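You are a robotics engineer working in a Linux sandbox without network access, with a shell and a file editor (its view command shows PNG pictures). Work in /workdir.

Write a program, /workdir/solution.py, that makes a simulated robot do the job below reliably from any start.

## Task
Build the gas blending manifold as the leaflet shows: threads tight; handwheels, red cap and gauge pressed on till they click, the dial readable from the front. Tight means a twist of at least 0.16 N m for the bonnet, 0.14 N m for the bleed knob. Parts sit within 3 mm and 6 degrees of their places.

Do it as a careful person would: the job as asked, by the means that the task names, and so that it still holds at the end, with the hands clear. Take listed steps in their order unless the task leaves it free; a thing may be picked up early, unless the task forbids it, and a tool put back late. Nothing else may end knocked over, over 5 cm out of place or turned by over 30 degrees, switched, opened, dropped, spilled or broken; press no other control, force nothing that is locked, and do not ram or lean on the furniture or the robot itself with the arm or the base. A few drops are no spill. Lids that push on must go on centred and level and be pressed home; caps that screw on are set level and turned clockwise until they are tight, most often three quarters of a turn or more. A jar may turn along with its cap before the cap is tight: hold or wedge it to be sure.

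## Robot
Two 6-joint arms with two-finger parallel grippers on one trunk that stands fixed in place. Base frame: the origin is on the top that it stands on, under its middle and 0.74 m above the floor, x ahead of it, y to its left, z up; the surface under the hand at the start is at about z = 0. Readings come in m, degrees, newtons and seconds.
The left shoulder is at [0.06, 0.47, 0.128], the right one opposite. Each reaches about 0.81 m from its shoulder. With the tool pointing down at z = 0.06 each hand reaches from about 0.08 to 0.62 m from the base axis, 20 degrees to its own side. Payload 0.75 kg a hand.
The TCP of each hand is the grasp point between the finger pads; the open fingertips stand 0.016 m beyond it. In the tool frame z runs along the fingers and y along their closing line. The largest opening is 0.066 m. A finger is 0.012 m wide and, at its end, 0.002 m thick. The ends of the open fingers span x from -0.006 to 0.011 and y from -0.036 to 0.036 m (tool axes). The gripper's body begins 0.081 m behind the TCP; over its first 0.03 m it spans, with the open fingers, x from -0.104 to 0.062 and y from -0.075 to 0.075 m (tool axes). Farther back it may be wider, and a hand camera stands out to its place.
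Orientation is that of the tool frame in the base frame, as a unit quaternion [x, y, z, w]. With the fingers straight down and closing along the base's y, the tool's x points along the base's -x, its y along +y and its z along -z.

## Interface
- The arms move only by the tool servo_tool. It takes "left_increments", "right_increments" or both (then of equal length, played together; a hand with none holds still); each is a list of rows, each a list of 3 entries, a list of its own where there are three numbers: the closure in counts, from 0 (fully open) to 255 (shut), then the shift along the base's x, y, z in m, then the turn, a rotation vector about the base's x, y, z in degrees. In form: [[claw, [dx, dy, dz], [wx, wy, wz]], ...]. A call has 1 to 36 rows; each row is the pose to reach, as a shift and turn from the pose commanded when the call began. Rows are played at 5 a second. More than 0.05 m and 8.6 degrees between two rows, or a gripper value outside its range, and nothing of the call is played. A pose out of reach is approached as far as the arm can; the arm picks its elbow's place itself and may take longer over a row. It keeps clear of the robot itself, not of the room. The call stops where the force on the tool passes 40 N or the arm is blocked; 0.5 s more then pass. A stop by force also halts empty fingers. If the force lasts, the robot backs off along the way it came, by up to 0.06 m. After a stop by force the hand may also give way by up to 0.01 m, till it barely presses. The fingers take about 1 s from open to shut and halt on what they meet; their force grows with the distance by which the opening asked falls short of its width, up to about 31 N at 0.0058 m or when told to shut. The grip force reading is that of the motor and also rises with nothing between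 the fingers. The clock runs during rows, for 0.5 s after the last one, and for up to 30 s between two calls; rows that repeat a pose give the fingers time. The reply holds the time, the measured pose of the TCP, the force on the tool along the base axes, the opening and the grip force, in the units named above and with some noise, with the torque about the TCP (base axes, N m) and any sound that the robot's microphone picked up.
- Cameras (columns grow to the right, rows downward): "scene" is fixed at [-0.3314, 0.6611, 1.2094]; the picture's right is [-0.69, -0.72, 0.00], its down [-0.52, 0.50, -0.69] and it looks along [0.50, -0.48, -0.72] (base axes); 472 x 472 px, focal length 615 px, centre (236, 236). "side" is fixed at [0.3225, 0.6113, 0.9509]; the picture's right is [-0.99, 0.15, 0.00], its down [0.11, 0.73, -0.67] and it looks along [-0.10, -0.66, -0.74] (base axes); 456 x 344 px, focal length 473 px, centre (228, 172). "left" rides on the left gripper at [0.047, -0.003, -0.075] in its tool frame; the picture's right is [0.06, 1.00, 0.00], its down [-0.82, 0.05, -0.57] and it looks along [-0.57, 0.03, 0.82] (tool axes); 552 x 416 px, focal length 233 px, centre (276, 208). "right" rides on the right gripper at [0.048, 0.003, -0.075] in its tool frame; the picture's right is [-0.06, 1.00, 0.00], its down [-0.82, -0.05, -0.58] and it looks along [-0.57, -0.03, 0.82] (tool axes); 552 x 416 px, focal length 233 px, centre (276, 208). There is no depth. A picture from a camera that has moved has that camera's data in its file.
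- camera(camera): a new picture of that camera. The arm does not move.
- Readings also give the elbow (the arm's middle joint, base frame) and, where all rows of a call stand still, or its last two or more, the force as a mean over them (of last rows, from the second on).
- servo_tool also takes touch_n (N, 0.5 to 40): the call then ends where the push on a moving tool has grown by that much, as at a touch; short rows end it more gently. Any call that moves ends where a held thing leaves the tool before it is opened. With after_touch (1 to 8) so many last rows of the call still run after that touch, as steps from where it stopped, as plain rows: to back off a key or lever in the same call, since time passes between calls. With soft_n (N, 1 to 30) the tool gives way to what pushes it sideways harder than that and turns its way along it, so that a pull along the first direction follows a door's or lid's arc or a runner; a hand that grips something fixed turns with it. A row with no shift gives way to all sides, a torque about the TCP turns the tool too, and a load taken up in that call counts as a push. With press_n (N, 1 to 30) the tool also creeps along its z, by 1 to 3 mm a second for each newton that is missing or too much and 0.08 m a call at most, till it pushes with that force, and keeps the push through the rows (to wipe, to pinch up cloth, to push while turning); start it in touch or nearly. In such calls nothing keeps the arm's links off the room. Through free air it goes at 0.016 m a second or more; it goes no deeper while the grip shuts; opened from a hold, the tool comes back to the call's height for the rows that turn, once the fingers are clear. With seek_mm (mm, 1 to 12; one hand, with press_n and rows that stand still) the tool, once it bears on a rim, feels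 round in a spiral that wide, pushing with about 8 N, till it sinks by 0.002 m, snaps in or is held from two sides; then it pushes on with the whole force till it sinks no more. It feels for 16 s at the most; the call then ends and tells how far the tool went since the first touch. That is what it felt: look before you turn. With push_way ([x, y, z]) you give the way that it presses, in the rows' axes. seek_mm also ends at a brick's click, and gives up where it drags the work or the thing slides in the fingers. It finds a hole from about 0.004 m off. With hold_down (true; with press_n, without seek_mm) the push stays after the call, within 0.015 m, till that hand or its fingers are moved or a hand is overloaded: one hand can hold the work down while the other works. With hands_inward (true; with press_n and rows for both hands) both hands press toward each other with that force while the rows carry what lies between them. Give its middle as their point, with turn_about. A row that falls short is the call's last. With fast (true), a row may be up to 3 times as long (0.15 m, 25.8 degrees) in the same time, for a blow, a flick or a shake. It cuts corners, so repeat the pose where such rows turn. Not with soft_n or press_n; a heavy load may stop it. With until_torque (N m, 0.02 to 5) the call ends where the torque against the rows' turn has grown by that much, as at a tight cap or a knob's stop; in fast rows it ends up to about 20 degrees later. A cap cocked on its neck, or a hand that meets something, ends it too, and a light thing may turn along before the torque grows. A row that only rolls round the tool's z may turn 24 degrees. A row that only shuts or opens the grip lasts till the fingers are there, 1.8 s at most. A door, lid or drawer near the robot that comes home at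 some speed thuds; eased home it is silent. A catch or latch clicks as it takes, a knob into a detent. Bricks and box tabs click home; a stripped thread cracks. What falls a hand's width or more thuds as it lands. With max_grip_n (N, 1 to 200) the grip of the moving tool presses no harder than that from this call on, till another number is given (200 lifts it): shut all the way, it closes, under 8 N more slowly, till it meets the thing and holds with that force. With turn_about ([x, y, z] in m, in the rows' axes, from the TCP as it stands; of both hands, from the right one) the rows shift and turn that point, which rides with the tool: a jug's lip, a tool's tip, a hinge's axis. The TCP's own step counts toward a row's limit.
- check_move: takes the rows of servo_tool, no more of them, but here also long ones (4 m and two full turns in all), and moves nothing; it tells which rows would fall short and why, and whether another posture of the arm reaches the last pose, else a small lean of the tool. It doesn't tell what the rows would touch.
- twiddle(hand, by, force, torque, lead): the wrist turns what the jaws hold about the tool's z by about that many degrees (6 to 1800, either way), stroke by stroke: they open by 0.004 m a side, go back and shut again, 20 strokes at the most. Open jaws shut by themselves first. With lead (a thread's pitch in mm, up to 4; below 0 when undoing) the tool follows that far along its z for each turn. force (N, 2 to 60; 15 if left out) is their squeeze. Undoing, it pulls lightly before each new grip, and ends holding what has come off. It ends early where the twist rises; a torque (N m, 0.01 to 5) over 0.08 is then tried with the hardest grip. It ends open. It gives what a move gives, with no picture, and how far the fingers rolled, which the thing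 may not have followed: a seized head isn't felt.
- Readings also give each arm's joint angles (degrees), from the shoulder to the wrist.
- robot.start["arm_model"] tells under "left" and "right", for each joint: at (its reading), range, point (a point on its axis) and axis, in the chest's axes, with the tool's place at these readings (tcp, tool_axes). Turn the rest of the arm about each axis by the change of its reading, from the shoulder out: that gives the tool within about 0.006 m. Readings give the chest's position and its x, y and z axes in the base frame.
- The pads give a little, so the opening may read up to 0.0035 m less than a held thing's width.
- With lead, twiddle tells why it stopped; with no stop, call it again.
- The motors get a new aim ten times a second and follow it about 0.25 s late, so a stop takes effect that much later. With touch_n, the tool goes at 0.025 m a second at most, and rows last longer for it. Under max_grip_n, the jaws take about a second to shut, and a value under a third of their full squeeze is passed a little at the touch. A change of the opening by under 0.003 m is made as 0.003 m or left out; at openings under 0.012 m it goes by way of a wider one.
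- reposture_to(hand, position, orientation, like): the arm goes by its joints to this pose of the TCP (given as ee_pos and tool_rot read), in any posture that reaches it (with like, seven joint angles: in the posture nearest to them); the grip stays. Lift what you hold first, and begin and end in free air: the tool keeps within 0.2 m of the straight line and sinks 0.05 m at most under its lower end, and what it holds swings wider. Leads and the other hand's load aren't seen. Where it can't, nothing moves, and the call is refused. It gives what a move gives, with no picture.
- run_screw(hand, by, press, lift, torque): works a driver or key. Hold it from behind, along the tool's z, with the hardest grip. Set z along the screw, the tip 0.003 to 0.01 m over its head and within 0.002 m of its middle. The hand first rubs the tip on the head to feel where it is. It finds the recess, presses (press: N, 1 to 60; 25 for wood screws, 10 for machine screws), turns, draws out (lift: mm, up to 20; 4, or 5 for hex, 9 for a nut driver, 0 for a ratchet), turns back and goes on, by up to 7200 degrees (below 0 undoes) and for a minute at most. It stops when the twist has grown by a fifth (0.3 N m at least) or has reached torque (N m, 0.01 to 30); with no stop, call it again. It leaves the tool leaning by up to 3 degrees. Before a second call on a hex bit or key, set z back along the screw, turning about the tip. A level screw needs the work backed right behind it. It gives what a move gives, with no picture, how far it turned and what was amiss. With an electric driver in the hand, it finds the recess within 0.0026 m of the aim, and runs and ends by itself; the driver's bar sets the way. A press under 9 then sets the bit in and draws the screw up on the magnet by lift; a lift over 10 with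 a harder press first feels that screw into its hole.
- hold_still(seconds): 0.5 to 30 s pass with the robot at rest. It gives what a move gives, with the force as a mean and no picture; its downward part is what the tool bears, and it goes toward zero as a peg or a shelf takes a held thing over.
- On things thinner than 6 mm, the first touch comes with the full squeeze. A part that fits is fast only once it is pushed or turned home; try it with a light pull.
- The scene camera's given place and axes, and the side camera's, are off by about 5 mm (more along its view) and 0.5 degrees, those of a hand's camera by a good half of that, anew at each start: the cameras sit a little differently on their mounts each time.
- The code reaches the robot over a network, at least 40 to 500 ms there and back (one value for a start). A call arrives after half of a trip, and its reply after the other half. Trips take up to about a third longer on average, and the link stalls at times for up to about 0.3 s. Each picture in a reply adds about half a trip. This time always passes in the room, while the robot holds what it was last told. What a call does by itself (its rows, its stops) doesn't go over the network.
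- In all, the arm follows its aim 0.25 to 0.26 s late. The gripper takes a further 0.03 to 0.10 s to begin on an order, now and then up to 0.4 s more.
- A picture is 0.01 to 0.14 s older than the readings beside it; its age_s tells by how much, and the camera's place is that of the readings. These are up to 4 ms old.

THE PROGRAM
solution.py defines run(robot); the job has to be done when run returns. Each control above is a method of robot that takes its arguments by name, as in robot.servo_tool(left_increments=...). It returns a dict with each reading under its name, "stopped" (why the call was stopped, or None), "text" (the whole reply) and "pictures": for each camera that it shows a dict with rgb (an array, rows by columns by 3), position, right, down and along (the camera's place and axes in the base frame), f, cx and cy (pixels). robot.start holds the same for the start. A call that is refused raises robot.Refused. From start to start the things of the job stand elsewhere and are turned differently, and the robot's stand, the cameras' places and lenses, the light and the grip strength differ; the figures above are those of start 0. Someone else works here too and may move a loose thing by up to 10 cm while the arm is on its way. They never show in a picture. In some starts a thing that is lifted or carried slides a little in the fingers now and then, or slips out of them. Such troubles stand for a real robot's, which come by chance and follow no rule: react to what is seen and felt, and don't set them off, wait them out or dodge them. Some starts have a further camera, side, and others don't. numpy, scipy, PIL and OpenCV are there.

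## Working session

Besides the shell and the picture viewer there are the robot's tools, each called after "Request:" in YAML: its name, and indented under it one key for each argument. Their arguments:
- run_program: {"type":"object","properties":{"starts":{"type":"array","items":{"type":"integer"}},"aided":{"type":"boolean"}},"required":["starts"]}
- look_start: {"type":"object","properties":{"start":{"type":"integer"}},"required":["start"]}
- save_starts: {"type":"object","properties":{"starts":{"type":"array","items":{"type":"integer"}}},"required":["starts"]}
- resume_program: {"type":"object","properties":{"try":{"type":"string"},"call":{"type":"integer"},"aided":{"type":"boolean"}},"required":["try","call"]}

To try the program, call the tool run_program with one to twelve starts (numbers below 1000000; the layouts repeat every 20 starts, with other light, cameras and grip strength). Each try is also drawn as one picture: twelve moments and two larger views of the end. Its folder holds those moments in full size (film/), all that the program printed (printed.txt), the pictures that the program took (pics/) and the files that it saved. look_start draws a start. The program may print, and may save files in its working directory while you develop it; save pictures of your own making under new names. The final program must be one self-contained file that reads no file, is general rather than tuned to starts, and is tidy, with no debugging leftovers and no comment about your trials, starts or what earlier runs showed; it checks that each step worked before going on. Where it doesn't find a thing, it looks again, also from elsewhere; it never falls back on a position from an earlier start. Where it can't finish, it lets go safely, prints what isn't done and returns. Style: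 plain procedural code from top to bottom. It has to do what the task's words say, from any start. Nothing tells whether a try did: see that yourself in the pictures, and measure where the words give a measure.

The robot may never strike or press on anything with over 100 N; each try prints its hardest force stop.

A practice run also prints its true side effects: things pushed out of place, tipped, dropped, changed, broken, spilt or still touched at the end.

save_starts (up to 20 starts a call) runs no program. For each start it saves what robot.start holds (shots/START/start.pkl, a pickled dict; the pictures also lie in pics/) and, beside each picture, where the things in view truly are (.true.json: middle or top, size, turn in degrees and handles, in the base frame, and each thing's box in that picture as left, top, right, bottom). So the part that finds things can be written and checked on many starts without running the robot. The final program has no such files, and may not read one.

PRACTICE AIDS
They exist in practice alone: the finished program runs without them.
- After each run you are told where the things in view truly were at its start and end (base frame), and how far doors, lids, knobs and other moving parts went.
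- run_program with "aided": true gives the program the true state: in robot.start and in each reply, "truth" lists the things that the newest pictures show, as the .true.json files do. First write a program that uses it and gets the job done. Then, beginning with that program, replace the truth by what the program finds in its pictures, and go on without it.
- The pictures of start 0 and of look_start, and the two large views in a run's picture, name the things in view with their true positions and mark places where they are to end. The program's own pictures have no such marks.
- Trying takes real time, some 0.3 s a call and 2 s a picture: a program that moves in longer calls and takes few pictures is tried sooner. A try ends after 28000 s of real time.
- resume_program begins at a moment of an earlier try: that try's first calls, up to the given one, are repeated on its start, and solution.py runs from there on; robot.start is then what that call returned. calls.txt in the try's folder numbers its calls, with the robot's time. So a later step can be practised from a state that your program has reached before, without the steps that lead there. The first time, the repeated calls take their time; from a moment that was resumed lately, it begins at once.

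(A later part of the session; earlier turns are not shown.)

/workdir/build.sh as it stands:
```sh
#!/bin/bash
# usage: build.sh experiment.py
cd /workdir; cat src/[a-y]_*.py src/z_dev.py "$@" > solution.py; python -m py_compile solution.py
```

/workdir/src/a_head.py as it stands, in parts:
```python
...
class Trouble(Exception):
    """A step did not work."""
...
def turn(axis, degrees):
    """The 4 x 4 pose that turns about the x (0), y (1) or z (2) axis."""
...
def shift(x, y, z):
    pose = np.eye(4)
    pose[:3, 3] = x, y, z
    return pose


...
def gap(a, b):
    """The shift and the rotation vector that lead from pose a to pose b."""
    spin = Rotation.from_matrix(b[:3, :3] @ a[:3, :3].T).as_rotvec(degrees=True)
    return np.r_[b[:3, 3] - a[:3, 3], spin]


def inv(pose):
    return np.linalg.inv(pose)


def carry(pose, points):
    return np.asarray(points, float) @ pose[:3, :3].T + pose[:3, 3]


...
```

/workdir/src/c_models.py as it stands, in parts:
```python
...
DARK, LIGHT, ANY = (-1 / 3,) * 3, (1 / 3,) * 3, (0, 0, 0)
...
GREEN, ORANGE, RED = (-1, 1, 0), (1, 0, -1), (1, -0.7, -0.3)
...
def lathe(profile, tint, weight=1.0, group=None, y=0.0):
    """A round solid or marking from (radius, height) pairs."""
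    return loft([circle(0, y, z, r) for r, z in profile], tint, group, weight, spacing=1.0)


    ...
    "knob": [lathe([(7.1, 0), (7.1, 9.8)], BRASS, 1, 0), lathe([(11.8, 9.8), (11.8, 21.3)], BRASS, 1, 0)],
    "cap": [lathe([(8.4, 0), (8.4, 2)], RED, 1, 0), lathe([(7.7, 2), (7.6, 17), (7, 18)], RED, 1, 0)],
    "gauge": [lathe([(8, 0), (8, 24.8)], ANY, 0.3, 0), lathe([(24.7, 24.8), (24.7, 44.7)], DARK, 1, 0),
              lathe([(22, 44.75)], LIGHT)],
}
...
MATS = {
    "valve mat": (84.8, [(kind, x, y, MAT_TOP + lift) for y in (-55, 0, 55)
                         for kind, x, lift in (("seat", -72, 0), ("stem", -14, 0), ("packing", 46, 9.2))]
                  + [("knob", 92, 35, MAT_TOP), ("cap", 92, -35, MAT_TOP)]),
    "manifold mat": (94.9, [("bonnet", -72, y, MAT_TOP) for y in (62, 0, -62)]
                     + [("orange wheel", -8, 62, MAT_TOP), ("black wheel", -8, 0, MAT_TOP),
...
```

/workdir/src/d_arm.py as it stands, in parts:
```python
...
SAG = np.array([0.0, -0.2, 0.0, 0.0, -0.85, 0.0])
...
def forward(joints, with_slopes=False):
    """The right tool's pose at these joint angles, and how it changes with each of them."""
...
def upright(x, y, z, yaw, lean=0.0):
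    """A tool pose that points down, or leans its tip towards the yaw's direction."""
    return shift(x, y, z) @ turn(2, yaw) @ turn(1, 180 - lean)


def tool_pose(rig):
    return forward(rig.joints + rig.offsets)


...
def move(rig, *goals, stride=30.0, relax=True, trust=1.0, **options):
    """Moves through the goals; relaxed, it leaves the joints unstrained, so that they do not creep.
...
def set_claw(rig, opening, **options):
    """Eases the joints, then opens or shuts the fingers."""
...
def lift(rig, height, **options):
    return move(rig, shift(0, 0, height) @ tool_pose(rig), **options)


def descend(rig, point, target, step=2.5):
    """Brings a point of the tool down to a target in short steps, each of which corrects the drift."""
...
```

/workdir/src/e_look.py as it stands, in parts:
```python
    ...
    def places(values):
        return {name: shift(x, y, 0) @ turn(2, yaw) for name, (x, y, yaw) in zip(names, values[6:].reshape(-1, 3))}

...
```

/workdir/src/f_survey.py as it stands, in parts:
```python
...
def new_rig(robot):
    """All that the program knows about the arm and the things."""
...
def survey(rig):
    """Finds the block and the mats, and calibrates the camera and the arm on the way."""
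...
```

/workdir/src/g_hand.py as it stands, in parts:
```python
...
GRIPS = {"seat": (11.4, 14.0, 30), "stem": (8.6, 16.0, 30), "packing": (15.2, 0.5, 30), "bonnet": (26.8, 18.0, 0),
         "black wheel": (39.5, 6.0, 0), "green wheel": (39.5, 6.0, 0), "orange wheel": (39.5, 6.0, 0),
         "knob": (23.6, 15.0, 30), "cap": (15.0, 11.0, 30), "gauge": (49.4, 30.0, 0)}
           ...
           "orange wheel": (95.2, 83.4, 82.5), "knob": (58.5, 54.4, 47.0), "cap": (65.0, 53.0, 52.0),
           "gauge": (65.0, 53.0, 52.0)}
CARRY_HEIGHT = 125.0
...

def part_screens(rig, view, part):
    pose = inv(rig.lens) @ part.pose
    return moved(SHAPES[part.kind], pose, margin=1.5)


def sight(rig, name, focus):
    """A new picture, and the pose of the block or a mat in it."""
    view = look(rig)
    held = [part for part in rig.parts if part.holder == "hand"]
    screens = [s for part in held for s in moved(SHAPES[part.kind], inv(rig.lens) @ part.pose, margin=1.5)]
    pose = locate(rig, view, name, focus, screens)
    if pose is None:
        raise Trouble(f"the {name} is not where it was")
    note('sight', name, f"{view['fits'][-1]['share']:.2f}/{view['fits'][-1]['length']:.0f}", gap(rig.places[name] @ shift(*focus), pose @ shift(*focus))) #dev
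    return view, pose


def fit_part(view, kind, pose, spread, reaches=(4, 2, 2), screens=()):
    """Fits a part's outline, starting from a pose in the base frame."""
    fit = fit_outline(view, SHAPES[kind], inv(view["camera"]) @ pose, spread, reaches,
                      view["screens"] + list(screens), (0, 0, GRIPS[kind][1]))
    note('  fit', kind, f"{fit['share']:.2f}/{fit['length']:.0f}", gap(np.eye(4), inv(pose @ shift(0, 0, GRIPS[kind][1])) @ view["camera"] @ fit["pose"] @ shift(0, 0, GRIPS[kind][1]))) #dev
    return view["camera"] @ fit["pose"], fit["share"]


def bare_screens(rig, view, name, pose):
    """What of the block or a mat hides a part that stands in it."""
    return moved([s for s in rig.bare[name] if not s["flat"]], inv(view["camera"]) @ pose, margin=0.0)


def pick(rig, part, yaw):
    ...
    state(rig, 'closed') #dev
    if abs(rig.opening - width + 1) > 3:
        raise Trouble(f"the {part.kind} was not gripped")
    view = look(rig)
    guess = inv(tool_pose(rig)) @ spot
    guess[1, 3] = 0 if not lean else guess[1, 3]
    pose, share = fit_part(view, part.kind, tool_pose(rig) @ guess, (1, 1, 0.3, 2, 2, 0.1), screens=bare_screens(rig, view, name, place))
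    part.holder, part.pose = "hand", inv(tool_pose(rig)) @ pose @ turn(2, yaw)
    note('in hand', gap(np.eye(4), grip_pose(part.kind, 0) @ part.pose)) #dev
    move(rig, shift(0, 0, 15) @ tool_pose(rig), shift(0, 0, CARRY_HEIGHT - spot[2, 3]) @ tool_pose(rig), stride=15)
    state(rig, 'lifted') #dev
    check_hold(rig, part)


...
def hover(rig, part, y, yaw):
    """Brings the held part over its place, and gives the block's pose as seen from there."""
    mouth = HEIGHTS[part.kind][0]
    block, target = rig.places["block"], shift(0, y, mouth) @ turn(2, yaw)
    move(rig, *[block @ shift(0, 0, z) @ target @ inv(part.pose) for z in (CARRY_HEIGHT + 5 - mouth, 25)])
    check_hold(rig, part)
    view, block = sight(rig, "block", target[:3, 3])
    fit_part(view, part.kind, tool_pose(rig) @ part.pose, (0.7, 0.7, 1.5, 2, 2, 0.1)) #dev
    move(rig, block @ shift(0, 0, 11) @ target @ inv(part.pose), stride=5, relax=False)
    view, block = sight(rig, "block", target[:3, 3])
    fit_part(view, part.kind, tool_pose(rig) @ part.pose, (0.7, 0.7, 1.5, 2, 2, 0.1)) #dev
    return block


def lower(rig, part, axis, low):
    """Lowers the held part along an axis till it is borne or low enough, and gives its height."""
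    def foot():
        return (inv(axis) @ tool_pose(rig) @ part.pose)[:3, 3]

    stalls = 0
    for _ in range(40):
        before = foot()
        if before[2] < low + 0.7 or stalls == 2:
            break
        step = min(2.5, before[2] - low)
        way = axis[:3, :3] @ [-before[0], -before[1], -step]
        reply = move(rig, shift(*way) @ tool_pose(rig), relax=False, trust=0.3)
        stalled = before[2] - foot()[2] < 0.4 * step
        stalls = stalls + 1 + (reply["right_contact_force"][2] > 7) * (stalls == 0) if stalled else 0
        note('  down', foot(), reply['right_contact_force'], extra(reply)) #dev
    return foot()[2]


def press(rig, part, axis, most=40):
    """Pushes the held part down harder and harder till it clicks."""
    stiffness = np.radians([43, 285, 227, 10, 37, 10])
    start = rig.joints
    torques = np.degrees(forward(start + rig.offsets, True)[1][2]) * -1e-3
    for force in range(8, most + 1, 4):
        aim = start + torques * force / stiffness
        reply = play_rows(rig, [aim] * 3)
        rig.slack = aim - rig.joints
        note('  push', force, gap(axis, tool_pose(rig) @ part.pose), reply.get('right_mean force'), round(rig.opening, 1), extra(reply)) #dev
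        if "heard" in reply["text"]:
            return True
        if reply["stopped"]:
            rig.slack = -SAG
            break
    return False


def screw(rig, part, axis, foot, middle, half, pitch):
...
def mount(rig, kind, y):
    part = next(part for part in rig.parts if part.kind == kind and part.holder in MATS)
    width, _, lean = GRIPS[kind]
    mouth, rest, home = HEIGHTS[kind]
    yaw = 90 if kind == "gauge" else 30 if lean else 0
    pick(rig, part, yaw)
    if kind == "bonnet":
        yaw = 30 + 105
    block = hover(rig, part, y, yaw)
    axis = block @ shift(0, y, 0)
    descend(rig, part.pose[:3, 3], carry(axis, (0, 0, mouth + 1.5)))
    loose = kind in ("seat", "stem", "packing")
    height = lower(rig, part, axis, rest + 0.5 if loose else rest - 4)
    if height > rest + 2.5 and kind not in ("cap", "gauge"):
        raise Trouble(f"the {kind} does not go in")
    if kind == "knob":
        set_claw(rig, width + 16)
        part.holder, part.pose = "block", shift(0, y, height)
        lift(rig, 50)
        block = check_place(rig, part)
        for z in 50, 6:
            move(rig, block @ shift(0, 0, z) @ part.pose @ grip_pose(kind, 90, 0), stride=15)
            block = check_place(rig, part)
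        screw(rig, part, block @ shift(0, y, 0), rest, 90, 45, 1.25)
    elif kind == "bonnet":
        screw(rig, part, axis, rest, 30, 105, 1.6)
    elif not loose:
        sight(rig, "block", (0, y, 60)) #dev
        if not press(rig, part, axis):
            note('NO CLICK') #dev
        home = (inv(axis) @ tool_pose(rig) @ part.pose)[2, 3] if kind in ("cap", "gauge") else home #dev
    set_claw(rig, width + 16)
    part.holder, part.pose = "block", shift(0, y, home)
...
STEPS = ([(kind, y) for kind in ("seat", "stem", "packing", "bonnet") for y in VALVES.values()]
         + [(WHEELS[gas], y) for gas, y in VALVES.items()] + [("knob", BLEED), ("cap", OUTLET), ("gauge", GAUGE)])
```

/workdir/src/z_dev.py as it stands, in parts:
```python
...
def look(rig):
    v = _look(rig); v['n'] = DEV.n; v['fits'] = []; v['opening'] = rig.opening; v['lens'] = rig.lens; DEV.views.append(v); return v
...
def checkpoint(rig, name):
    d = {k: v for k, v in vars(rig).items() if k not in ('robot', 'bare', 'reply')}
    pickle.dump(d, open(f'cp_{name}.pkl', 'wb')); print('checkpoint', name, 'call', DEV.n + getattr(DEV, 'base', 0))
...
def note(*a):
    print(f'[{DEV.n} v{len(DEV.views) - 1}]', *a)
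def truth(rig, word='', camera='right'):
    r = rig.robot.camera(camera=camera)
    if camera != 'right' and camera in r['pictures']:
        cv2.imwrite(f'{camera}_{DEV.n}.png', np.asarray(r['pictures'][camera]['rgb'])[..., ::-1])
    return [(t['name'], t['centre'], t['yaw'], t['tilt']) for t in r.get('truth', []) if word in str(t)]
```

```bash
cd /workdir && python - <<'E'
p='src/c_models.py'; s=open(p).read()
s=s.replace("[lathe([(8.4, 0), (8.4, 2)], RED, 1, 0), lathe([(7.7, 2), (7.6, 17), (7, 18)], RED, 1, 0)]","[lathe([(8.65, 0), (8.65, 4.1)], RED, 1, 0), lathe([(8.1, 4.1), (7.4, 17.6), (6.65, 18.6)], RED, 1, 0)]")
s=s.replace("lathe([(24.7, 24.8), (24.7, 44.7)], DARK, 1, 0),\n              lathe([(22, 44.75)], LIGHT)]","lathe([(24.7, 25.2), (24.7, 44.65)], DARK, 1, 0),\n              lathe([(21.45, 43.8)], LIGHT)]")
open(p,'w').write(s)
p='src/g_hand.py'; s=open(p).read()
a=s.index("def part_screens"); b=s.index("def sight")
s=s[:a]+s[b:]
a=s.index("    view = look(rig)\n    guess = inv(tool_pose(rig)) @ spot"); b=s.index("    note('in hand'")
s=s[:a]+'''    part.holder, part.pose = "hand", squared(inv(tool_pose(rig)) @ spot, part.kind)
    part.pose = fit_held(rig, look(rig), part, (0.5, 0.05, 0.1))
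'''+s[b:]
s=s.replace('''def bare_screens''','''def squared(pose, kind):
    """A held part's pose as the flat pads leave it: midway between them and parallel to them."""
    x, _, z = carry(pose, (0, 0, GRIPS[kind][1]))
    return shift(x, 0, z) @ turn(1, np.degrees(np.arctan2(pose[0, 2], pose[2, 2]))) @ shift(0, 0, -GRIPS[kind][1])


def fit_held(rig, view, part, spread):
    """The held part's pose in the tool's axes; it can only slide along the pads and swing between them."""
    forth, up, swing = spread
    pose, share = fit_part(view, part.kind, tool_pose(rig) @ part.pose, (forth, 0.02, up, 0.02, swing, 0.02))
    return squared(inv(tool_pose(rig)) @ pose, part.kind)


def bare_screens''')
s=s.replace("    fit_part(view, part.kind, tool_pose(rig) @ part.pose, (0.7, 0.7, 1.5, 2, 2, 0.1)) #dev","    fit_held(rig, view, part, (0.7, 1.5, 2)) #dev")
s=s.replace("if before[2] < low + 0.7 or stalls == 2:","if before[2] < low + 0.7 or stalls >= 2:")
a=s.index("    block = hover(rig, part, y, yaw)\n"); b=s.index('    if kind == "knob":\n        set_claw')
s=s[:a]+'''    loose = kind in ("seat", "stem", "packing")
    move(rig, rig.places["block"] @ shift(0, y, CARRY_HEIGHT + 5) @ turn(2, yaw) @ inv(part.pose))
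    for dx, dy in (0, 0), (0, 0), (1.2, 0), (-1.2, 0), (0, 1.2), (0, -1.2):
        block = hover(rig, part, y, yaw)
        axis = block @ shift(0, y, 0) @ turn(2, yaw) @ shift(dx, dy, 0) @ turn(2, -yaw)
        descend(rig, part.pose[:3, 3], carry(axis, (0, 0, mouth + 1.5)))
        height = lower(rig, part, axis, rest + 0.5 if loose else rest - 4)
        if height < rest + (6 if kind == "cap" else 2.5):
            break
        note('BLOCKED', kind, height); look(rig) #dev
        lift(rig, mouth + 5 - height, stride=5)
    else:
        raise Trouble(f"the {kind} does not go in")
'''+s[b:]
s=s.replace("    move(rig, *[block @ shift(0, 0, z) @ target @ inv(part.pose) for z in (CARRY_HEIGHT + 5 - mouth, 25)])\n","    move(rig, block @ shift(0, 0, 25) @ target @ inv(part.pose))\n")
s=s.replace('''        if reply["stopped"]:
            rig.slack = -SAG
            break
    return False''','''        if reply["stopped"]:
            rig.slack = -SAG
            break
        if np.linalg.norm(gap(forward(start), forward(rig.joints))[:3]) > 4:
            break
    return False''')
s=s.replace('"gauge": (65.0, 53.0, 52.0)','"gauge": (65.0, 52.5, 51.6)')
open(p,'w').write(s)
E
cat > x9.py <<'E'
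def main(robot):
    rig = new_rig(robot)
    survey(rig)
    checkpoint(rig, 'survey')
    bad = set()
    for kind, y in STEPS:
        if y in bad:
            p = next(p for p in rig.parts if p.kind == kind and p.holder in MATS and not hasattr(p, 'skip')); continue
        note('=====', kind, y, 't', rig.reply['t'])
        part = next(part for part in rig.parts if part.kind == kind and part.holder in MATS)
        try:
            mount(rig, kind, y)
        except Trouble as t:
            note('TROUBLE', t); look(rig); bad.add(y)
            held = part.holder == 'hand' and rig.opening > 3
            lift(rig, max(5, 190 - tool_pose(rig)[2, 3])); look(rig)
            if held:
                move(rig, upright(180, -250, 150, 50), upright(180, -250, 50, 50)); set_claw(rig, 66); lift(rig, 130)
            set_claw(rig, 66); part.holder = 'lost'
            note(truth(rig, kind.split()[0], 'scene'))
            if 'block' in str(t) or 'mat' in str(t):
                survey(rig)
        checkpoint(rig, f'{kind}{y:.0f}'.replace(' ', ''))
    move(rig, rig.places['block'] @ upright(0, 0, 260, 0)); look(rig)
    note('END', bad, rig.reply['t'])
E
./build.sh x9.py
```

```text
(no output)
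```

Request:
run_program:
  starts: [0,2,3,4,5,6,7,8]
  aided: true

```text
start 0: the program ran to its end; ended at 1470 s after 935 calls; force stops 0; side effects: none; picture: runs/021_start0/film.png
truly, at the start (base frame, m): manifold block middle [0.324, -0.256, 0.033], turned -90.0 degrees; valve seat middle [0.248, 0.1, 0.017], turned -90.0 degrees; valve stem middle [0.306, 0.1, 0.024], turned -90.0 degrees; stem packing middle [0.366, 0.1, 0.02], turned -90.0 degrees; valve seat middle [0.248, 0.045, 0.017], turned -90.0 degrees; valve stem middle [0.306, 0.045, 0.024], turned -90.0 degrees; stem packing middle [0.366, 0.045, 0.02], turned -90.0 degrees; valve seat middle [0.248, -0.01, 0.017], turned -90.0 degrees; valve stem middle [0.306, -0.01, 0.024], turned -90.0 degrees; stem packing middle [0.366, -0.01, 0.02], turned -90.0 degrees; bonnet middle [0.248, -0.473, 0.025], turned -90.0 degrees; black handwheel middle [0.312, -0.535, 0.018], turned -90.0 degrees; bonnet middle [0.248, -0.535, 0.025], turned -90.0 degrees; green handwheel middle [0.312, -0.597, 0.018], turned -90.0 degrees; bonnet middle [0.248, -0.597, 0.025], turned -90.0 degrees; orange handwheel middle [0.312, -0.473, 0.018], turned -90.0 degrees
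truly, at the end (base frame, m): manifold block middle [0.324, -0.256, 0.033], turned -90.0 degrees; valve seat middle [0.324, -0.334, 0.058], turned -134.0 degrees; valve stem middle [0.324, -0.334, 0.08], turned -126.0 degrees; valve seat middle [0.323, -0.271, 0.058], turned -132.0 degrees; valve stem middle [0.324, -0.271, 0.08], turned -124.0 degrees; valve seat middle [0.323, -0.208, 0.058], turned -126.0 degrees; valve stem middle [0.323, -0.207, 0.08], turned -119.0 degrees; bonnet middle [0.323, -0.208, 0.064], turned 53.0 degrees; black handwheel middle [0.324, -0.207, 0.093], turned -84.0 degrees; bonnet middle [0.324, -0.271, 0.064], turned 49.0 degrees; green handwheel middle [0.324, -0.271, 0.093], turned -90.0 degrees; bonnet middle [0.324, -0.334, 0.064], turned 56.0 degrees; orange handwheel middle [0.324, -0.334, 0.093], turned -90.0 degrees; bleed knob middle [0.175, -0.259, 0.011], turned -99.0 degrees; red outlet cap middle [0.323, -0.113, 0.062], turned -118.0 degrees; line gauge middle [0.324, -0.395, 0.074], turned -90.0 degrees
[935 v157] END {102.0} 1468.8 real time 3989

start 2: the program ran to its end; ended at 1298 s after 998 calls; force stops 0; side effects: none; picture: runs/021_start2/film.png
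truly, at the start (base frame, m): manifold block middle [0.294, -0.24, 0.033], turned -94.0 degrees; valve seat middle [0.248, 0.1, 0.017], turned -90.0 degrees; valve stem middle [0.306, 0.1, 0.024], turned -90.0 degrees; stem packing middle [0.366, 0.1, 0.02], turned -90.0 degrees; valve seat middle [0.248, 0.045, 0.017], turned -90.0 degrees; valve stem middle [0.306, 0.045, 0.024], turned -90.0 degrees; stem packing middle [0.366, 0.045, 0.02], turned -90.0 degrees; valve seat middle [0.248, -0.01, 0.017], turned -90.0 degrees; valve stem middle [0.306, -0.01, 0.024], turned -90.0 degrees; stem packing middle [0.366, -0.01, 0.02], turned -90.0 degrees; bonnet middle [0.248, -0.473, 0.025], turned -90.0 degrees; black handwheel middle [0.312, -0.535, 0.018], turned -90.0 degrees; bonnet middle [0.248, -0.535, 0.025], turned -90.0 degrees; green handwheel middle [0.312, -0.597, 0.018], turned -90.0 degrees; bonnet middle [0.248, -0.597, 0.025], turned -90.0 degrees; orange handwheel middle [0.312, -0.473, 0.018], turned -90.0 degrees
truly, at the end (base frame, m): manifold block middle [0.294, -0.24, 0.033], turned -94.0 degrees; valve seat middle [0.288, -0.318, 0.058], turned -137.0 degrees; valve stem middle [0.288, -0.317, 0.08], turned -131.0 degrees; stem packing middle [0.288, -0.318, 0.073], turned -126.0 degrees; valve seat middle [0.293, -0.254, 0.058], turned -134.0 degrees; valve stem middle [0.293, -0.254, 0.08], turned -126.0 degrees; stem packing middle [0.293, -0.254, 0.073], turned -122.0 degrees; valve seat middle [0.298, -0.192, 0.058], turned -129.0 degrees; valve stem middle [0.298, -0.192, 0.08], turned -111.0 degrees; stem packing middle [0.297, -0.192, 0.073], turned -108.0 degrees; bonnet middle [0.297, -0.192, 0.064], turned 51.0 degrees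; black handwheel middle [0.298, -0.192, 0.093], turned -81.0 degrees; bonnet middle [0.293, -0.255, 0.064], turned 46.0 degrees; green handwheel middle [0.293, -0.254, 0.093], turned -95.0 degrees; bonnet middle [0.288, -0.318, 0.064], turned 48.0 degrees; orange handwheel middle [0.288, -0.317, 0.093], turned -95.0 degrees
[998 v163] END {102.0} 1297.3 real time 3981

start 3: the program ran to its end; ended at 1219 s after 945 calls; force stops 0; side effects: none; picture: runs/021_start3/film.png
truly, at the start (base frame, m): manifold block middle [0.316, -0.244, 0.033], turned -77.0 degrees; valve seat middle [0.248, 0.1, 0.017], turned -90.0 degrees; valve stem middle [0.306, 0.1, 0.024], turned -90.0 degrees; stem packing middle [0.366, 0.1, 0.02], turned -90.0 degrees; valve seat middle [0.248, 0.045, 0.017], turned -90.0 degrees; valve stem middle [0.306, 0.045, 0.024], turned -90.0 degrees; stem packing middle [0.366, 0.045, 0.02], turned -90.0 degrees; valve seat middle [0.248, -0.01, 0.017], turned -90.0 degrees; valve stem middle [0.306, -0.01, 0.024], turned -90.0 degrees; stem packing middle [0.366, -0.01, 0.02], turned -90.0 degrees; bonnet middle [0.248, -0.473, 0.025], turned -90.0 degrees; black handwheel middle [0.312, -0.535, 0.018], turned -90.0 degrees; bonnet middle [0.248, -0.535, 0.025], turned -90.0 degrees; green handwheel middle [0.312, -0.597, 0.018], turned -90.0 degrees; bonnet middle [0.248, -0.597, 0.025], turned -90.0 degrees; orange handwheel middle [0.312, -0.473, 0.018], turned -90.0 degrees
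truly, at the end (base frame, m): manifold block middle [0.316, -0.244, 0.033], turned -77.0 degrees; valve seat middle [0.333, -0.32, 0.058], turned -117.0 degrees; valve stem middle [0.333, -0.32, 0.08], turned -113.0 degrees; stem packing middle [0.333, -0.32, 0.073], turned -108.0 degrees; valve seat middle [0.32, -0.259, 0.058], turned -117.0 degrees; valve stem middle [0.32, -0.259, 0.08], turned -112.0 degrees; stem packing middle [0.32, -0.259, 0.073], turned -106.0 degrees; valve seat middle [0.306, -0.197, 0.058], turned -113.0 degrees; valve stem middle [0.305, -0.197, 0.08], turned -101.0 degrees; stem packing middle [0.305, -0.197, 0.073], turned -96.0 degrees; bonnet middle [0.306, -0.197, 0.064], turned 66.0 degrees; black handwheel middle [0.305, -0.197, 0.093], turned -68.0 degrees; bonnet middle [0.32, -0.259, 0.064], turned 63.0 degrees; green handwheel middle [0.169, -0.259, 0.01], turned -40.0 degrees; bonnet middle [0.333, -0.32, 0.064], turned 67.0 degrees; orange handwheel middle [0.333, -0.32, 0.093], turned -77.0 degrees
[945 v167] END {-15.0, 102.0} 1218.9 real time 3772

start 4: the simulator could not run this start; take another

start 5: the program ran to its end; ended at 1144 s after 819 calls; force stops 0; side effects: none; picture: runs/021_start5/film.png
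truly, at the start (base frame, m): manifold block middle [0.323, -0.24, 0.033], turned -90.0 degrees; valve seat middle [0.248, 0.1, 0.017], turned -90.0 degrees; valve stem middle [0.306, 0.1, 0.024], turned -90.0 degrees; stem packing middle [0.366, 0.1, 0.02], turned -90.0 degrees; valve seat middle [0.248, 0.045, 0.017], turned -90.0 degrees; valve stem middle [0.306, 0.045, 0.024], turned -90.0 degrees; stem packing middle [0.366, 0.045, 0.02], turned -90.0 degrees; valve seat middle [0.248, -0.01, 0.017], turned -90.0 degrees; valve stem middle [0.306, -0.01, 0.024], turned -90.0 degrees; stem packing middle [0.366, -0.01, 0.02], turned -90.0 degrees; bonnet middle [0.248, -0.473, 0.025], turned -90.0 degrees; black handwheel middle [0.312, -0.535, 0.018], turned -90.0 degrees; bonnet middle [0.248, -0.535, 0.025], turned -90.0 degrees; green handwheel middle [0.312, -0.597, 0.018], turned -90.0 degrees; bonnet middle [0.248, -0.597, 0.025], turned -90.0 degrees; orange handwheel middle [0.312, -0.473, 0.018], turned -90.0 degrees
truly, at the end (base frame, m): manifold block middle [0.323, -0.24, 0.033], turned -90.0 degrees; valve seat middle [0.323, -0.318, 0.058], turned -137.0 degrees; valve stem middle [0.323, -0.318, 0.08], turned -127.0 degrees; stem packing middle [0.324, -0.318, 0.073], turned -121.0 degrees; valve seat middle [0.323, -0.255, 0.058], turned -131.0 degrees; valve stem middle [0.323, -0.256, 0.08], turned -125.0 degrees; stem packing middle [0.323, -0.256, 0.073], turned -121.0 degrees; valve seat middle [0.324, -0.192, 0.058], turned -127.0 degrees; valve stem middle [0.324, -0.192, 0.08], turned -121.0 degrees; bonnet middle [0.323, -0.192, 0.064], turned 54.0 degrees; black handwheel middle [0.324, -0.192, 0.093], turned -88.0 degrees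; bonnet middle [0.323, -0.255, 0.064], turned 54.0 degrees; green handwheel middle [0.323, -0.256, 0.093], turned -91.0 degrees; bonnet middle [0.247, -0.526, 0.025], turned -90.0 degrees; orange handwheel middle [0.312, -0.473, 0.018], turned -90.0 degrees; bleed knob middle [0.18, -0.242, 0.012], turned -36.0 degrees
[819 v150] END {-78.0, 102.0} 1143.6 real time 3502

start 6: the simulator could not run this start; take another

start 7: the program ran to its end; ended at 1123 s after 777 calls; force stops 0; side effects: none; picture: runs/021_start7/film.png
truly, at the start (base frame, m): manifold block middle [0.323, -0.242, 0.033], turned -97.0 degrees; valve seat middle [0.248, 0.1, 0.017], turned -90.0 degrees; valve stem middle [0.306, 0.1, 0.024], turned -90.0 degrees; stem packing middle [0.366, 0.1, 0.02], turned -90.0 degrees; valve seat middle [0.248, 0.045, 0.017], turned -90.0 degrees; valve stem middle [0.306, 0.045, 0.024], turned -90.0 degrees; stem packing middle [0.366, 0.045, 0.02], turned -90.0 degrees; valve seat middle [0.248, -0.01, 0.017], turned -90.0 degrees; valve stem middle [0.306, -0.01, 0.024], turned -90.0 degrees; stem packing middle [0.366, -0.01, 0.02], turned -90.0 degrees; bonnet middle [0.248, -0.473, 0.025], turned -90.0 degrees; black handwheel middle [0.312, -0.535, 0.018], turned -90.0 degrees; bonnet middle [0.248, -0.535, 0.025], turned -90.0 degrees; green handwheel middle [0.312, -0.597, 0.018], turned -90.0 degrees; bonnet middle [0.248, -0.597, 0.025], turned -90.0 degrees; orange handwheel middle [0.312, -0.473, 0.018], turned -90.0 degrees
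truly, at the end (base frame, m): manifold block middle [0.322, -0.242, 0.033], turned -97.0 degrees; bonnet middle [0.328, -0.195, 0.064], turned 45.0 degrees; black handwheel middle [0.328, -0.194, 0.093], turned -74.0 degrees; bonnet middle [0.321, -0.257, 0.064], turned 42.0 degrees; green handwheel middle [0.32, -0.258, 0.093], turned -97.0 degrees; bonnet middle [0.314, -0.32, 0.064], turned 48.0 degrees; orange handwheel middle [0.313, -0.32, 0.093], turned -97.0 degrees; bleed knob middle [0.159, -0.272, 0.012], turned -43.0 degrees; red outlet cap middle [0.339, -0.1, 0.062], turned -122.0 degrees; line gauge middle [0.307, -0.381, 0.074], turned -96.0 degrees; manifold leaflet middle [0.561, -0.236, 0.133], turned -89.0 degrees; orange towel middle [0.247, 0.31, 0.019], its own corners [[0.218, 0.262, 0.003], [0.162, 0.346, 0.003], [0.197, 0.359, 0.04], [0.371, 0.226, 0.003]], 36% lying open; valve parts board middle [0.32, 0.045, 0.01], turned -90.0 degrees; manifold parts board middle [0.32, -0.535, 0.008], turned -90.0 degrees
[777 v136] END {102.0} 1123.0 real time 3486

start 8: the simulator could not run this start; take another
```

```bash
cd /workdir; for d in runs/021_*; do echo $d; grep -E "TROUBLE|BLOCKED|NO CLICK|Traceback" $d/dev.txt | cut -c1-120 | tr '\n' ';'; echo; done; grep -A42 "===== knob" runs/021_start0/dev.txt | cut -c1-150
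```

```text
runs/021_start0
[92 v22] BLOCKED seat 57.28562396177951;[336 v67] BLOCKED bonnet 58.35982689561948;[363 v70] BLOCKED bonnet 58.34854854296274;[459 v79] BLOCKED bonnet 58.01838682947246;[486 v82] BLOCKED bonnet 58.00925789011605;[581 v91] BLOCKED bonnet 57.78182113367615;[773 v121] BLOCKED knob 65.16993084703446;[786 v124] BLOCKED knob 65.46066814837448;[800 v127] BLOCKED knob 65.43191308916408;[813 v130] BLOCKED knob 64.65082062196518;[826 v133] BLOCKED knob 61.621921195622235;[840 v136] BLOCKED knob 66.27003136191581;[842 v137] TROUBLE the knob does not go in;[906 v151] BLOCKED gauge 61.19644400324984;
runs/021_start2
[321 v64] BLOCKED bonnet 59.04113198795923;[350 v67] BLOCKED bonnet 58.671697913872116;[378 v70] BLOCKED bonnet 58.918395910963056;[472 v79] BLOCKED bonnet 58.21562713359851;[499 v82] BLOCKED bonnet 57.88698677228619;[525 v85] BLOCKED bonnet 58.61834851294356;[552 v88] BLOCKED bonnet 58.19036326802547;[816 v124] BLOCKED knob 65.33876504256153;[830 v127] BLOCKED knob 62.92035996405431;[844 v130] BLOCKED knob 62.635712060628165;[858 v133] BLOCKED knob 61.57495666078489;[871 v136] BLOCKED knob 60.978409882689505;[886 v139] BLOCKED knob 68.58743903679189;[888 v140] TROUBLE the knob does not go in;[920 v147] BLOCKED cap 62.401961004894304;[933 v150] BLOCKED cap 62.54585809142736;
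runs/021_start3
[64 v16] BLOCKED seat 57.38902131336349;[336 v67] BLOCKED bonnet 57.78214143457931;[499 v82] BLOCKED bonnet 60.44708607472144;[618 v98] BLOCKED green wheel 86.44072729268956;[633 v101] BLOCKED green wheel 86.61668180041488;[648 v104] BLOCKED green wheel 86.43644620618153;[663 v107] BLOCKED green wheel 86.60948734391935;[679 v110] BLOCKED green wheel 86.39971251832475;[694 v113] BLOCKED green wheel 86.62105923942349;[696 v114] TROUBLE the green wheel does not go in;[767 v128] BLOCKED knob 65.63577624003106;[780 v131] BLOCKED knob 64.51167526539754;[793 v134] BLOCKED knob 63.538983591290204;[806 v137] BLOCKED knob 67.29474002647252;[820 v140] BLOCKED knob 60.86978174579191;[833 v143] BLOCKED knob 66.69462259476862;[835 v144] TROUBLE the knob does not go in;[902 v158] BLOCKED gauge 62.09350057057851;[915 v161] BLOCKED gauge 62.05107173146968;
runs/021_start4
[90 v22] BLOCKED seat 56.958494431966955;[213 v49] BLOCKED packing 96.29393349657549;[418 v76] BLOCKED bonnet 61.44969448259991;[446 v79] BLOCKED bonnet 54.57533424679638;[473 v82] BLOCKED bonnet 55.574398295468;[498 v85] BLOCKED bonnet 63.94254846467566;[526 v88] BLOCKED bonnet 57.03846516476672;[551 v91] BLOCKED bonnet 63.6967082550954;[553 v92] TROUBLE the bonnet does not go in;
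runs/021_start5
[36 v10] BLOCKED seat 56.73348361194242;[80 v19] BLOCKED seat 56.825061600958534;[121 v28] BLOCKED seat 56.73593485859696;[133 v31] BLOCKED seat 56.329802693854234;[449 v82] BLOCKED bonnet 58.17396207158662;[477 v85] BLOCKED bonnet 58.25391657249875;[538 v90] TROUBLE the bonnet is not where it was;[640 v111] BLOCKED knob 66.95557866125176;[653 v114] BLOCKED knob 65.2654041040274;[667 v117] BLOCKED knob 69.93891584432704;[680 v120] BLOCKED knob 67.96090482483352;[695 v123] BLOCKED knob 65.59301131487172;[709 v126] BLOCKED knob 70.88608176994478;[711 v127] TROUBLE the knob does not go in;[777 v141] BLOCKED gauge 63.69366711193829;[790 v144] BLOCKED gauge 61.882744465073536;
runs/021_start6
[96 v22] BLOCKED seat 56.754684056460945;[338 v67] BLOCKED bonnet 58.96281219206029;[364 v70] BLOCKED bonnet 58.08848159685014;[391 v73] BLOCKED bonnet 58.42472492329349;[418 v76] BLOCKED bonnet 58.05648228628039;[513 v85] BLOCKED bonnet 58.71993718081794;[540 v88] BLOCKED bonnet 58.30327318000359;[566 v91] BLOCKED bonnet 58.52445095550305;[593 v94] BLOCKED bonnet 58.45137426400384;
runs/021_start7
[626 v103] BLOCKED knob 66.30807397993146;[640 v106] BLOCKED knob 66.96610350133332;[653 v109] BLOCKED knob 68.93302639308703;[667 v112] BLOCKED knob 65.0641989786543;[680 v115] BLOCKED knob 60.28461818786196;[695 v118] BLOCKED knob 70.4170847835113;[697 v119] TROUBLE the knob does not go in;
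runs/021_start8
[65 v16] BLOCKED seat 57.080244129465214;[139 v31] BLOCKED stem 66.80546889737866;[152 v34] BLOCKED stem 66.51589339546972;[164 v37] BLOCKED stem 66.38389003767793;[177 v40] BLOCKED stem 66.69035549377915;[190 v43] BLOCKED stem 66.74263935707732;[204 v46] BLOCKED stem 66.7507466035016;[206 v47] TROUBLE the stem does not go in;[377 v78] BLOCKED bonnet 57.9457699631786;[405 v81] BLOCKED bonnet 56.9094869161306;[500 v90] BLOCKED bonnet 56.956152458585535;[526 v93] BLOCKED bonnet 57.88705703267656;
[749 v116] ===== knob 102.0 t 1203.0
[751 v117] sight valve mat 0.80/177 [-0.72 -1.05  0.84  0.05 -0.2   0.27]
[751 v117]   fit knob 0.81/85 [-0.11 -0.09  0.01 -0.07  0.05  0.  ]
[753 v118] sight valve mat 0.69/181 [-0.04  0.04 -0.12  0.1  -0.18  0.29]
[753 v118]   fit knob 0.58/85 [-0.48 -0.76  0.01 -0.06  0.06  0.  ]
[758 v118] before close [-1.09  0.69 -0.72 -0.14 -0.27 -0.2 ]
[759] t=1219.2 closed pos [404.48  77.42  38.57] F [0.82, 1.25, 0.13] M [-0.19, 0.05, -0.02] w 23.2 30.8 
[760 v119]   fit knob 0.16/57 [ 0.96  0.    0.01 -0.   -0.    0.  ]
[760 v119] in hand [0.55 0.   0.01 0.   0.17 0.  ]
[761] t=1223.7 lifted pos [405.    80.31 152.95] F [-5.7, -9.0, -4.0] M [0.1, -0.16, 0.03] w 23.2 30.8 
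[764 v120] sight block 0.75/163 [-1.24 -0.16  0.17 -0.09  0.16  0.09]
[764 v120]   fit knob 0.55/56 [ 0.15  0.    1.46  0.   -0.58  0.  ]
[766 v121] sight block 0.70/145 [-0.96 -0.17 -0.5   0.16 -0.05  0.22]
[766 v121]   fit knob 0.59/57 [-0.57  0.    1.72  0.   -0.24  0.  ]
[773 v121]   down [-1.14  3.14 65.17] [-0.8, 3.9, 8.3] 
[773 v121] BLOCKED knob 65.16993084703446
[777 v123] sight block 0.74/162 [-1.14 -0.28 -0.07 -0.02  0.09  0.15]
[777 v123]   fit knob 0.53/55 [ 0.1   0.    1.46  0.   -0.35  0.  ]
[779 v124] sight block 0.67/131 [-0.89 -0.31 -0.34  0.11  0.11  0.23]
[779 v124]   fit knob 0.52/56 [-0.13  0.    1.58  0.   -0.6   0.  ]
[786 v124]   down [-0.98  3.52 65.46] [-0.5, 5.8, 10.2] 
[786 v124] BLOCKED knob 65.46066814837448
[790 v126] sight block 0.74/159 [-1.41 -0.26  0.06 -0.1   0.1   0.06]
[790 v126]   fit knob 0.53/55 [ 0.1   0.    1.45  0.   -0.46  0.  ]
[792 v127] sight block 0.64/128 [-0.54  0.05 -0.79  0.15 -0.09  0.19]
[792 v127]   fit knob 0.52/55 [-0.2   0.    1.65  0.   -0.42  0.  ]
[799 v127]   down [-0.89  2.41 65.59] [1.7, 8.6, 3.1] 
[800 v127]   down [-0.69  3.51 65.43] [-0.8, 4.3, 10.1] 
[800 v127] BLOCKED knob 65.43191308916408
[804 v129] sight block 0.74/158 [-1.34 -0.31 -0.01 -0.05  0.14  0.12]
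[804 v129]   fit knob 0.53/55 [ 0.09  0.    1.46  0.   -0.3   0.  ]
[806 v130] sight block 0.65/125 [-0.44  0.04 -0.81  0.19 -0.11  0.19]
[806 v130]   fit knob 0.48/56 [-0.08  0.    1.76 -0.   -1.17  0.  ]
[813 v130]   down [-2.1   3.79 64.65] [-1.9, 4.9, 8.9] 
[813 v130] BLOCKED knob 64.65082062196518
[817 v132] sight block 0.73/157 [-1.03 -0.27 -0.08 -0.02  0.05  0.13]
[817 v132]   fit knob 0.52/55 [ 0.11  0.    1.45  0.   -0.37  0.  ]
[819 v133] sight block 0.67/134 [-0.64 -0.03 -0.63  0.01 -0.07  0.06]
[819 v133]   fit knob 0.55/55 [-0.3   0.    1.67  0.   -0.23  0.  ]
[826 v133]   down [-1.82  4.31 61.62] [-0.9, 4.4, 9.2] 
[826 v133] BLOCKED knob 61.621921195622235
[830 v135] sight block 0.75/161 [-1.19 -0.21 -0.05 -0.07  0.08  0.08]
[830 v135]   fit knob 0.54/55 [ 0.09  0.    1.46  0.   -0.44  0.  ]
```

```bash
cd /workdir && awk '/===== bonnet 48/{f=1} /===== bonnet -15/{f=0} f' runs/021_start2/dev.txt | grep -v -E "turned|tighten" | awk '!/down/ || ($5+0<66 || $6+0<66 && $6+0>40)' | cut -c1-130 | awk '{ if ($0 ~ /down/) { match($0,/ [0-9]+\.[0-9]* *\] \[/); z=substr($0,RSTART,RLENGTH)+0; if (z>66) next }; print }'
```

```text
[284 v59] ===== bonnet 48.0 t 330.7
[286 v60] sight manifold mat 0.78/470 [ 0.23  0.43  0.36  0.12 -0.45 -0.02]
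[286 v60]   fit bonnet 0.83/81 [-0.02 -0.03  0.   -0.   -0.03 -0.  ]
[288 v61] sight manifold mat 0.75/381 [ 0.32  0.22  0.47  0.03 -0.53 -0.07]
[288 v61]   fit bonnet 0.79/82 [ 0.12 -0.02  0.   -0.08 -0.03  0.  ]
[292 v61] before close [-0.32  0.22 -0.37 -0.01  0.12  0.37]
[293] t=340.8 closed pos [ 252.34 -469.69   41.93] F [2.52, -0.68, -0.02] M [-0.02, 0.25, 0.06] w 25.1 26.6 
[294 v62]   fit bonnet 0.69/67 [ 0.16 -0.    0.    0.   -0.   -0.  ]
[294 v62] in hand [ 0.08  0.    0.56  0.   -0.01  0.  ]
[295] t=344.0 lifted pos [ 252.44 -468.59  159.48] F [-1.6, -0.6, -1.5] M [0.09, 0.08, -0.02] w 25.1 27.7 
[298 v63] sight block 0.80/371 [-0.59 -0.13  0.16 -0.28 -0.63 -0.06]
[298 v63]   fit bonnet 0.72/67 [ 0.15 -0.    0.07 -0.   -0.19 -0.  ]
[300 v64] sight block 0.79/348 [-0.4  -0.12  0.33 -0.34 -0.57 -0.02]
[300 v64]   fit bonnet 0.70/67 [ 0.15 -0.    0.05 -0.   -0.21 -0.  ]
[318 v64]   down [-0.25  0.13 65.04] [1.5, 0.6, 3.9] 
[319 v64]   down [-0.46  0.14 62.54] [0.9, 1.1, 2.6] 
[320 v64]   down [-0.24 -0.23 59.84] [1.5, 0.5, 3.3] 
[321 v64]   down [-0.07  0.09 59.04] [-0.1, 0.5, 9.4] 
[321 v64] BLOCKED bonnet 59.04113198795923
[325 v66] sight block 0.81/370 [-0.69  0.06  0.06 -0.33 -0.71 -0.02]
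[325 v66]   fit bonnet 0.70/67 [ 0.18 -0.    0.04 -0.   -0.14  0.  ]
[327 v67] sight block 0.79/355 [-0.07 -0.38  0.33 -0.1  -0.44 -0.03]
[327 v67]   fit bonnet 0.71/67 [ 0.14 -0.    0.12 -0.   -0.19  0.  ]
[345 v67]   down [-0.23 -0.34 65.15] [1.0, 0.2, 3.1] 
[346 v67]   down [-0.35 -0.14 63.76] [0.7, 1.0, 2.6] 
[347 v67]   down [ 0.14 -0.   61.86] [0.5, 0.1, 2.8] 
[348 v67]   down [ 0.61  0.44 59.96] [1.5, 0.4, 2.2] 
[349 v67]   down [ 0.45  0.39 58.77] [2.2, 1.7, 11.6] 
[350 v67]   down [ 0.55  0.39 58.67] [0.9, 2.3, 12.0] 
[350 v67] BLOCKED bonnet 58.671697913872116
[354 v69] sight block 0.79/368 [-0.27 -0.38  0.14 -0.14 -0.48 -0.06]
[354 v69]   fit bonnet 0.70/67 [ 0.31 -0.    0.06  0.   -0.07  0.  ]
[356 v70] sight block 0.79/356 [-0.16 -0.52  0.09 -0.12 -0.47 -0.06]
[356 v70]   fit bonnet 0.70/67 [ 0.3  -0.    0.08  0.   -0.13  0.  ]
[374 v70]   down [-0.17 -0.1  65.3 ] [1.5, 1.5, 3.0] 
[375 v70]   down [-0.25 -0.4  63.5 ] [0.5, 0.8, 2.9] 
[376 v70]   down [ 0.03 -0.18 61.  ] [0.4, 0.6, 3.5] 
[377 v70]   down [ 0.09  0.34 58.91] [0.4, -0.1, 7.1] 
[378 v70]   down [ 0.21  0.5  58.92] [-0.3, 0.5, 11.2] 
[378 v70] BLOCKED bonnet 58.918395910963056
[382 v72] sight block 0.78/366 [-0.63 -0.    0.2  -0.25 -0.59 -0.03]
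[382 v72]   fit bonnet 0.71/67 [ 0.32 -0.    0.05  0.    0.3   0.  ]
[384 v73] sight block 0.78/358 [-0.21 -0.16  0.3  -0.28 -0.5  -0.04]
[384 v73]   fit bonnet 0.71/67 [ 0.3   0.    0.1   0.    0.23 -0.  ]
[402 v73]   down [ 0.18  0.24 64.58] [-0.3, 2.2, 2.9] 
[403 v73]   down [-0.12  0.13 61.98] [1.7, 1.9, 3.4] 
[404 v73]   down [ 0.16  0.36 59.48] [0.6, 0.6, 3.5] 
[405 v73]   down [-0.29 -0.36 56.88] [0.4, 1.2, 2.8] 
[406 v73]   down [-0.51 -0.62 54.07] [0.4, 1.2, 2.6] 
[407 v73]   down [-0.33 -0.58 51.46] [-0.1, 1.5, 3.6] 
[408 v73]   down [-0.24 -0.64 51.47] [-1.3, -1.7, 11.7] 
[435 v74] sight block 0.79/372 [ 0.13 -0.79  0.15 -0.19 -0.47 -0.12]
[435 v74]   fit bonnet 0.74/81 [ 0.16 -0.15  0.44  0.66  0.31  0.  ]
checkpoint bonnet48 call 436
```

```bash
cd /workdir && awk '/===== seat 48/{f=1} /===== stem 48/{f=0} f' runs/021_start5/dev.txt | cut -c1-130 | head -70
```

```text
[12 v5] ===== seat 48.0 t 22.7
[14 v6] sight valve mat 0.80/455 [-0.52  0.72  0.15  0.12 -0.36  0.2 ]
[14 v6]   fit seat 0.95/53 [-0.09 -0.21 -0.    0.05  0.01 -0.  ]
[16 v7] sight valve mat 0.79/317 [-0.91  0.87 -0.16  0.16 -0.33  0.19]
[16 v7]   fit seat 0.97/54 [-0.07 -0.2  -0.01  0.01  0.05 -0.  ]
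[20 v7] before close [-0.82  0.31  0.53  0.28  0.05  0.05]
[21] t=37.3 closed pos [251.15 -17.46  37.36] F [1.32, 2.39, -0.17] M [-0.15, 0.06, -0.06] w 10.9 25.5 
[22 v8]   fit seat 0.49/51 [ 0.19  0.    0.    0.    0.   -0.  ]
[22 v8] in hand [0.07 0.   0.12 0.   0.37 0.  ]
[23] t=40.8 lifted pos [251.55 -14.76 151.52] F [1.4, 4.5, 0.1] M [-0.2, 0.03, 0.02] w 10.9 26.5 
[26 v9] sight block 0.88/313 [-1.77  0.35  0.47 -0.13 -0.04  0.01]
[26 v9]   fit seat 0.52/50 [ 0.12 -0.    0.6   0.    0.58  0.  ]
[28 v10] sight block 0.85/291 [-1.53  0.39  0.51 -0.11 -0.09  0.01]
[28 v10]   fit seat 0.66/50 [ 0.12 -0.    0.65 -0.    0.45  0.  ]
[34 v10]   down [-0.05  0.72 58.18] [0.3, 0.6, 5.5] 
[35 v10]   down [-0.34  0.76 56.9 ] [-1.2, -0.4, 5.5] 
[36 v10]   down [-0.09  1.29 56.73] [-1.7, -0.7, 9.1] 
[36 v10] BLOCKED seat 56.73348361194242
[40 v12] sight block 0.90/303 [-1.55  0.39  0.59 -0.16 -0.05 -0.02]
[40 v12]   fit seat 0.73/48 [ 0.38 -0.    1.3  -0.   -1.75 -0.  ]
[42 v13] sight block 0.85/292 [-1.42  0.4   0.43 -0.09 -0.07  0.04]
[42 v13]   fit seat 0.57/50 [ 0.14 -0.    0.52 -0.    0.11  0.  ]
[47 v13]   down [ 0.13  0.19 57.94] [1.0, 0.9, 4.3] 
[48 v13]   down [-0.44  0.65 55.05] [0.3, 2.3, 4.2] 
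[49 v13]   down [-0.73  0.56 52.44] [0.0, 2.1, 4.4] 
[50 v13]   down [-0.49  0.82 50.24] [0.7, 1.6, 5.0] 
[51 v13]   down [-0.6   0.73 49.94] [-1.1, 1.4, 4.8] 
[52 v13]   down [-0.57  0.76 49.75] [-0.8, 1.9, 3.0] 
[55 v14] sight block 0.87/318 [-1.41  0.27  0.49 -0.13 -0.    0.03]
[55 v14]   fit seat 0.80/45 [ 0.08 -0.35  0.01  0.34 -0.55  0.  ]
checkpoint seat48 call 56
[56 v14] ===== seat -15.0 t 74.7
[58 v15] sight valve mat 0.75/462 [-0.63  0.66 -0.24  0.17 -0.35  0.19]
[58 v15]   fit seat 0.94/52 [-0.06 -0.09  0.    0.02  0.    0.  ]
[60 v16] sight valve mat 0.77/311 [-0.61  0.7  -0.25  0.2  -0.31  0.17]
[60 v16]   fit seat 0.95/53 [-0.07 -0.1  -0.   -0.    0.05  0.  ]
[66 v16] before close [ 0.06  0.   -0.72  0.29 -0.47  0.29]
[67] t=87.9 closed pos [252.26  37.55  36.81] F [0.64, 1.14, 0.15] M [-0.15, 0.13, 0.0] w 11.2 26.0 
[68 v17]   fit seat 0.41/51 [ 0.05  0.    0.    0.   -0.    0.  ]
[68 v17] in hand [-0.32  0.    0.59  0.    0.38  0.  ]
[69] t=91.3 lifted pos [252.08  39.5  150.12] F [-0.3, 0.4, -2.5] M [0.16, -0.12, 0.03] w 11.2 26.7 
[72 v18] sight block 0.89/471 [-1.53  0.05  0.72 -0.06 -0.12  0.07]
[72 v18]   fit seat 0.46/50 [ 0.22  0.    0.75  0.    0.34 -0.  ]
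[74 v19] sight block 0.85/425 [-1.61  0.17  0.61  0.02 -0.11  0.1 ]
[74 v19]   fit seat 0.58/49 [ 0.29  0.    0.87  0.    0.01 -0.  ]
[79 v19]   down [ 0.59 -0.26 57.28] [0.0, 0.6, 3.8] 
[80 v19]   down [ 0.58  0.68 56.83] [-2.0, -1.3, 9.0] 
[80 v19] BLOCKED seat 56.825061600958534
[84 v21] sight block 0.89/466 [-1.39 -0.03  0.83 -0.11 -0.1   0.03]
[84 v21]   fit seat 0.55/49 [ 0.22  0.    0.9   0.    0.37 -0.  ]
[86 v22] sight block 0.86/419 [-1.44 -0.    0.74 -0.01 -0.14  0.08]
[86 v22]   fit seat 0.58/50 [ 0.27  0.    0.8   0.    0.28 -0.  ]
[90 v22]   down [ 0.22  0.05 57.7 ] [0.2, 1.3, 4.0] 
[91 v22]   down [-1.01  0.2  56.13] [1.7, 1.1, 4.2] 
[92 v22]   down [-0.58  0.19 54.03] [0.7, 2.3, 3.5] 
[93 v22]   down [-0.38  0.73 51.13] [-0.5, 1.5, 4.7] 
[94 v22]   down [-0.44  0.68 49.03] [0.1, 1.7, 4.5] 
[97 v23] sight block 0.86/474 [-1.43 -0.09  0.85 -0.08 -0.1   0.06]
[97 v23]   fit seat 0.82/45 [-0.05 -0.17  0.37  0.46 -0.56 -0.  ]
checkpoint seat-15 call 98
[98 v23] ===== seat -78.0 t 122.5
[100 v24] sight valve mat 0.70/422 [-0.56  0.54 -0.49  0.09 -0.29  0.14]
[100 v24]   fit seat 0.95/53 [-0.05  0.01  0.    0.02 -0.01  0.  ]
[102 v25] sight valve mat 0.72/257 [-0.48  0.19 -0.36  0.13 -0.22  0.22]
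[102 v25]   fit seat 0.96/53 [-0.08 -0.03  0.   -0.01  0.01  0.  ]
[106 v25] before close [-0.42 -1.03 -1.6   0.25 -0.49  0.12]
[107] t=135.3 closed pos [252.27  90.58  35.55] F [-1.18, -3.74, -0.17] M [-0.06, -0.05, 0.0] w 11.2 26.4 
[108 v26]   fit seat 0.38/47 [ 0.13  0.    0.    0.   -0.   -0.  ]
[108 v26] in hand [1.45 0.   1.74 0.   0.33 0.  ]
[109] t=138.8 lifted pos [252.32  93.85 147.72] F [2.6, 4.3, -0.6] M [-0.1, 0.02, -0.02] w 11.2 25.7 
```

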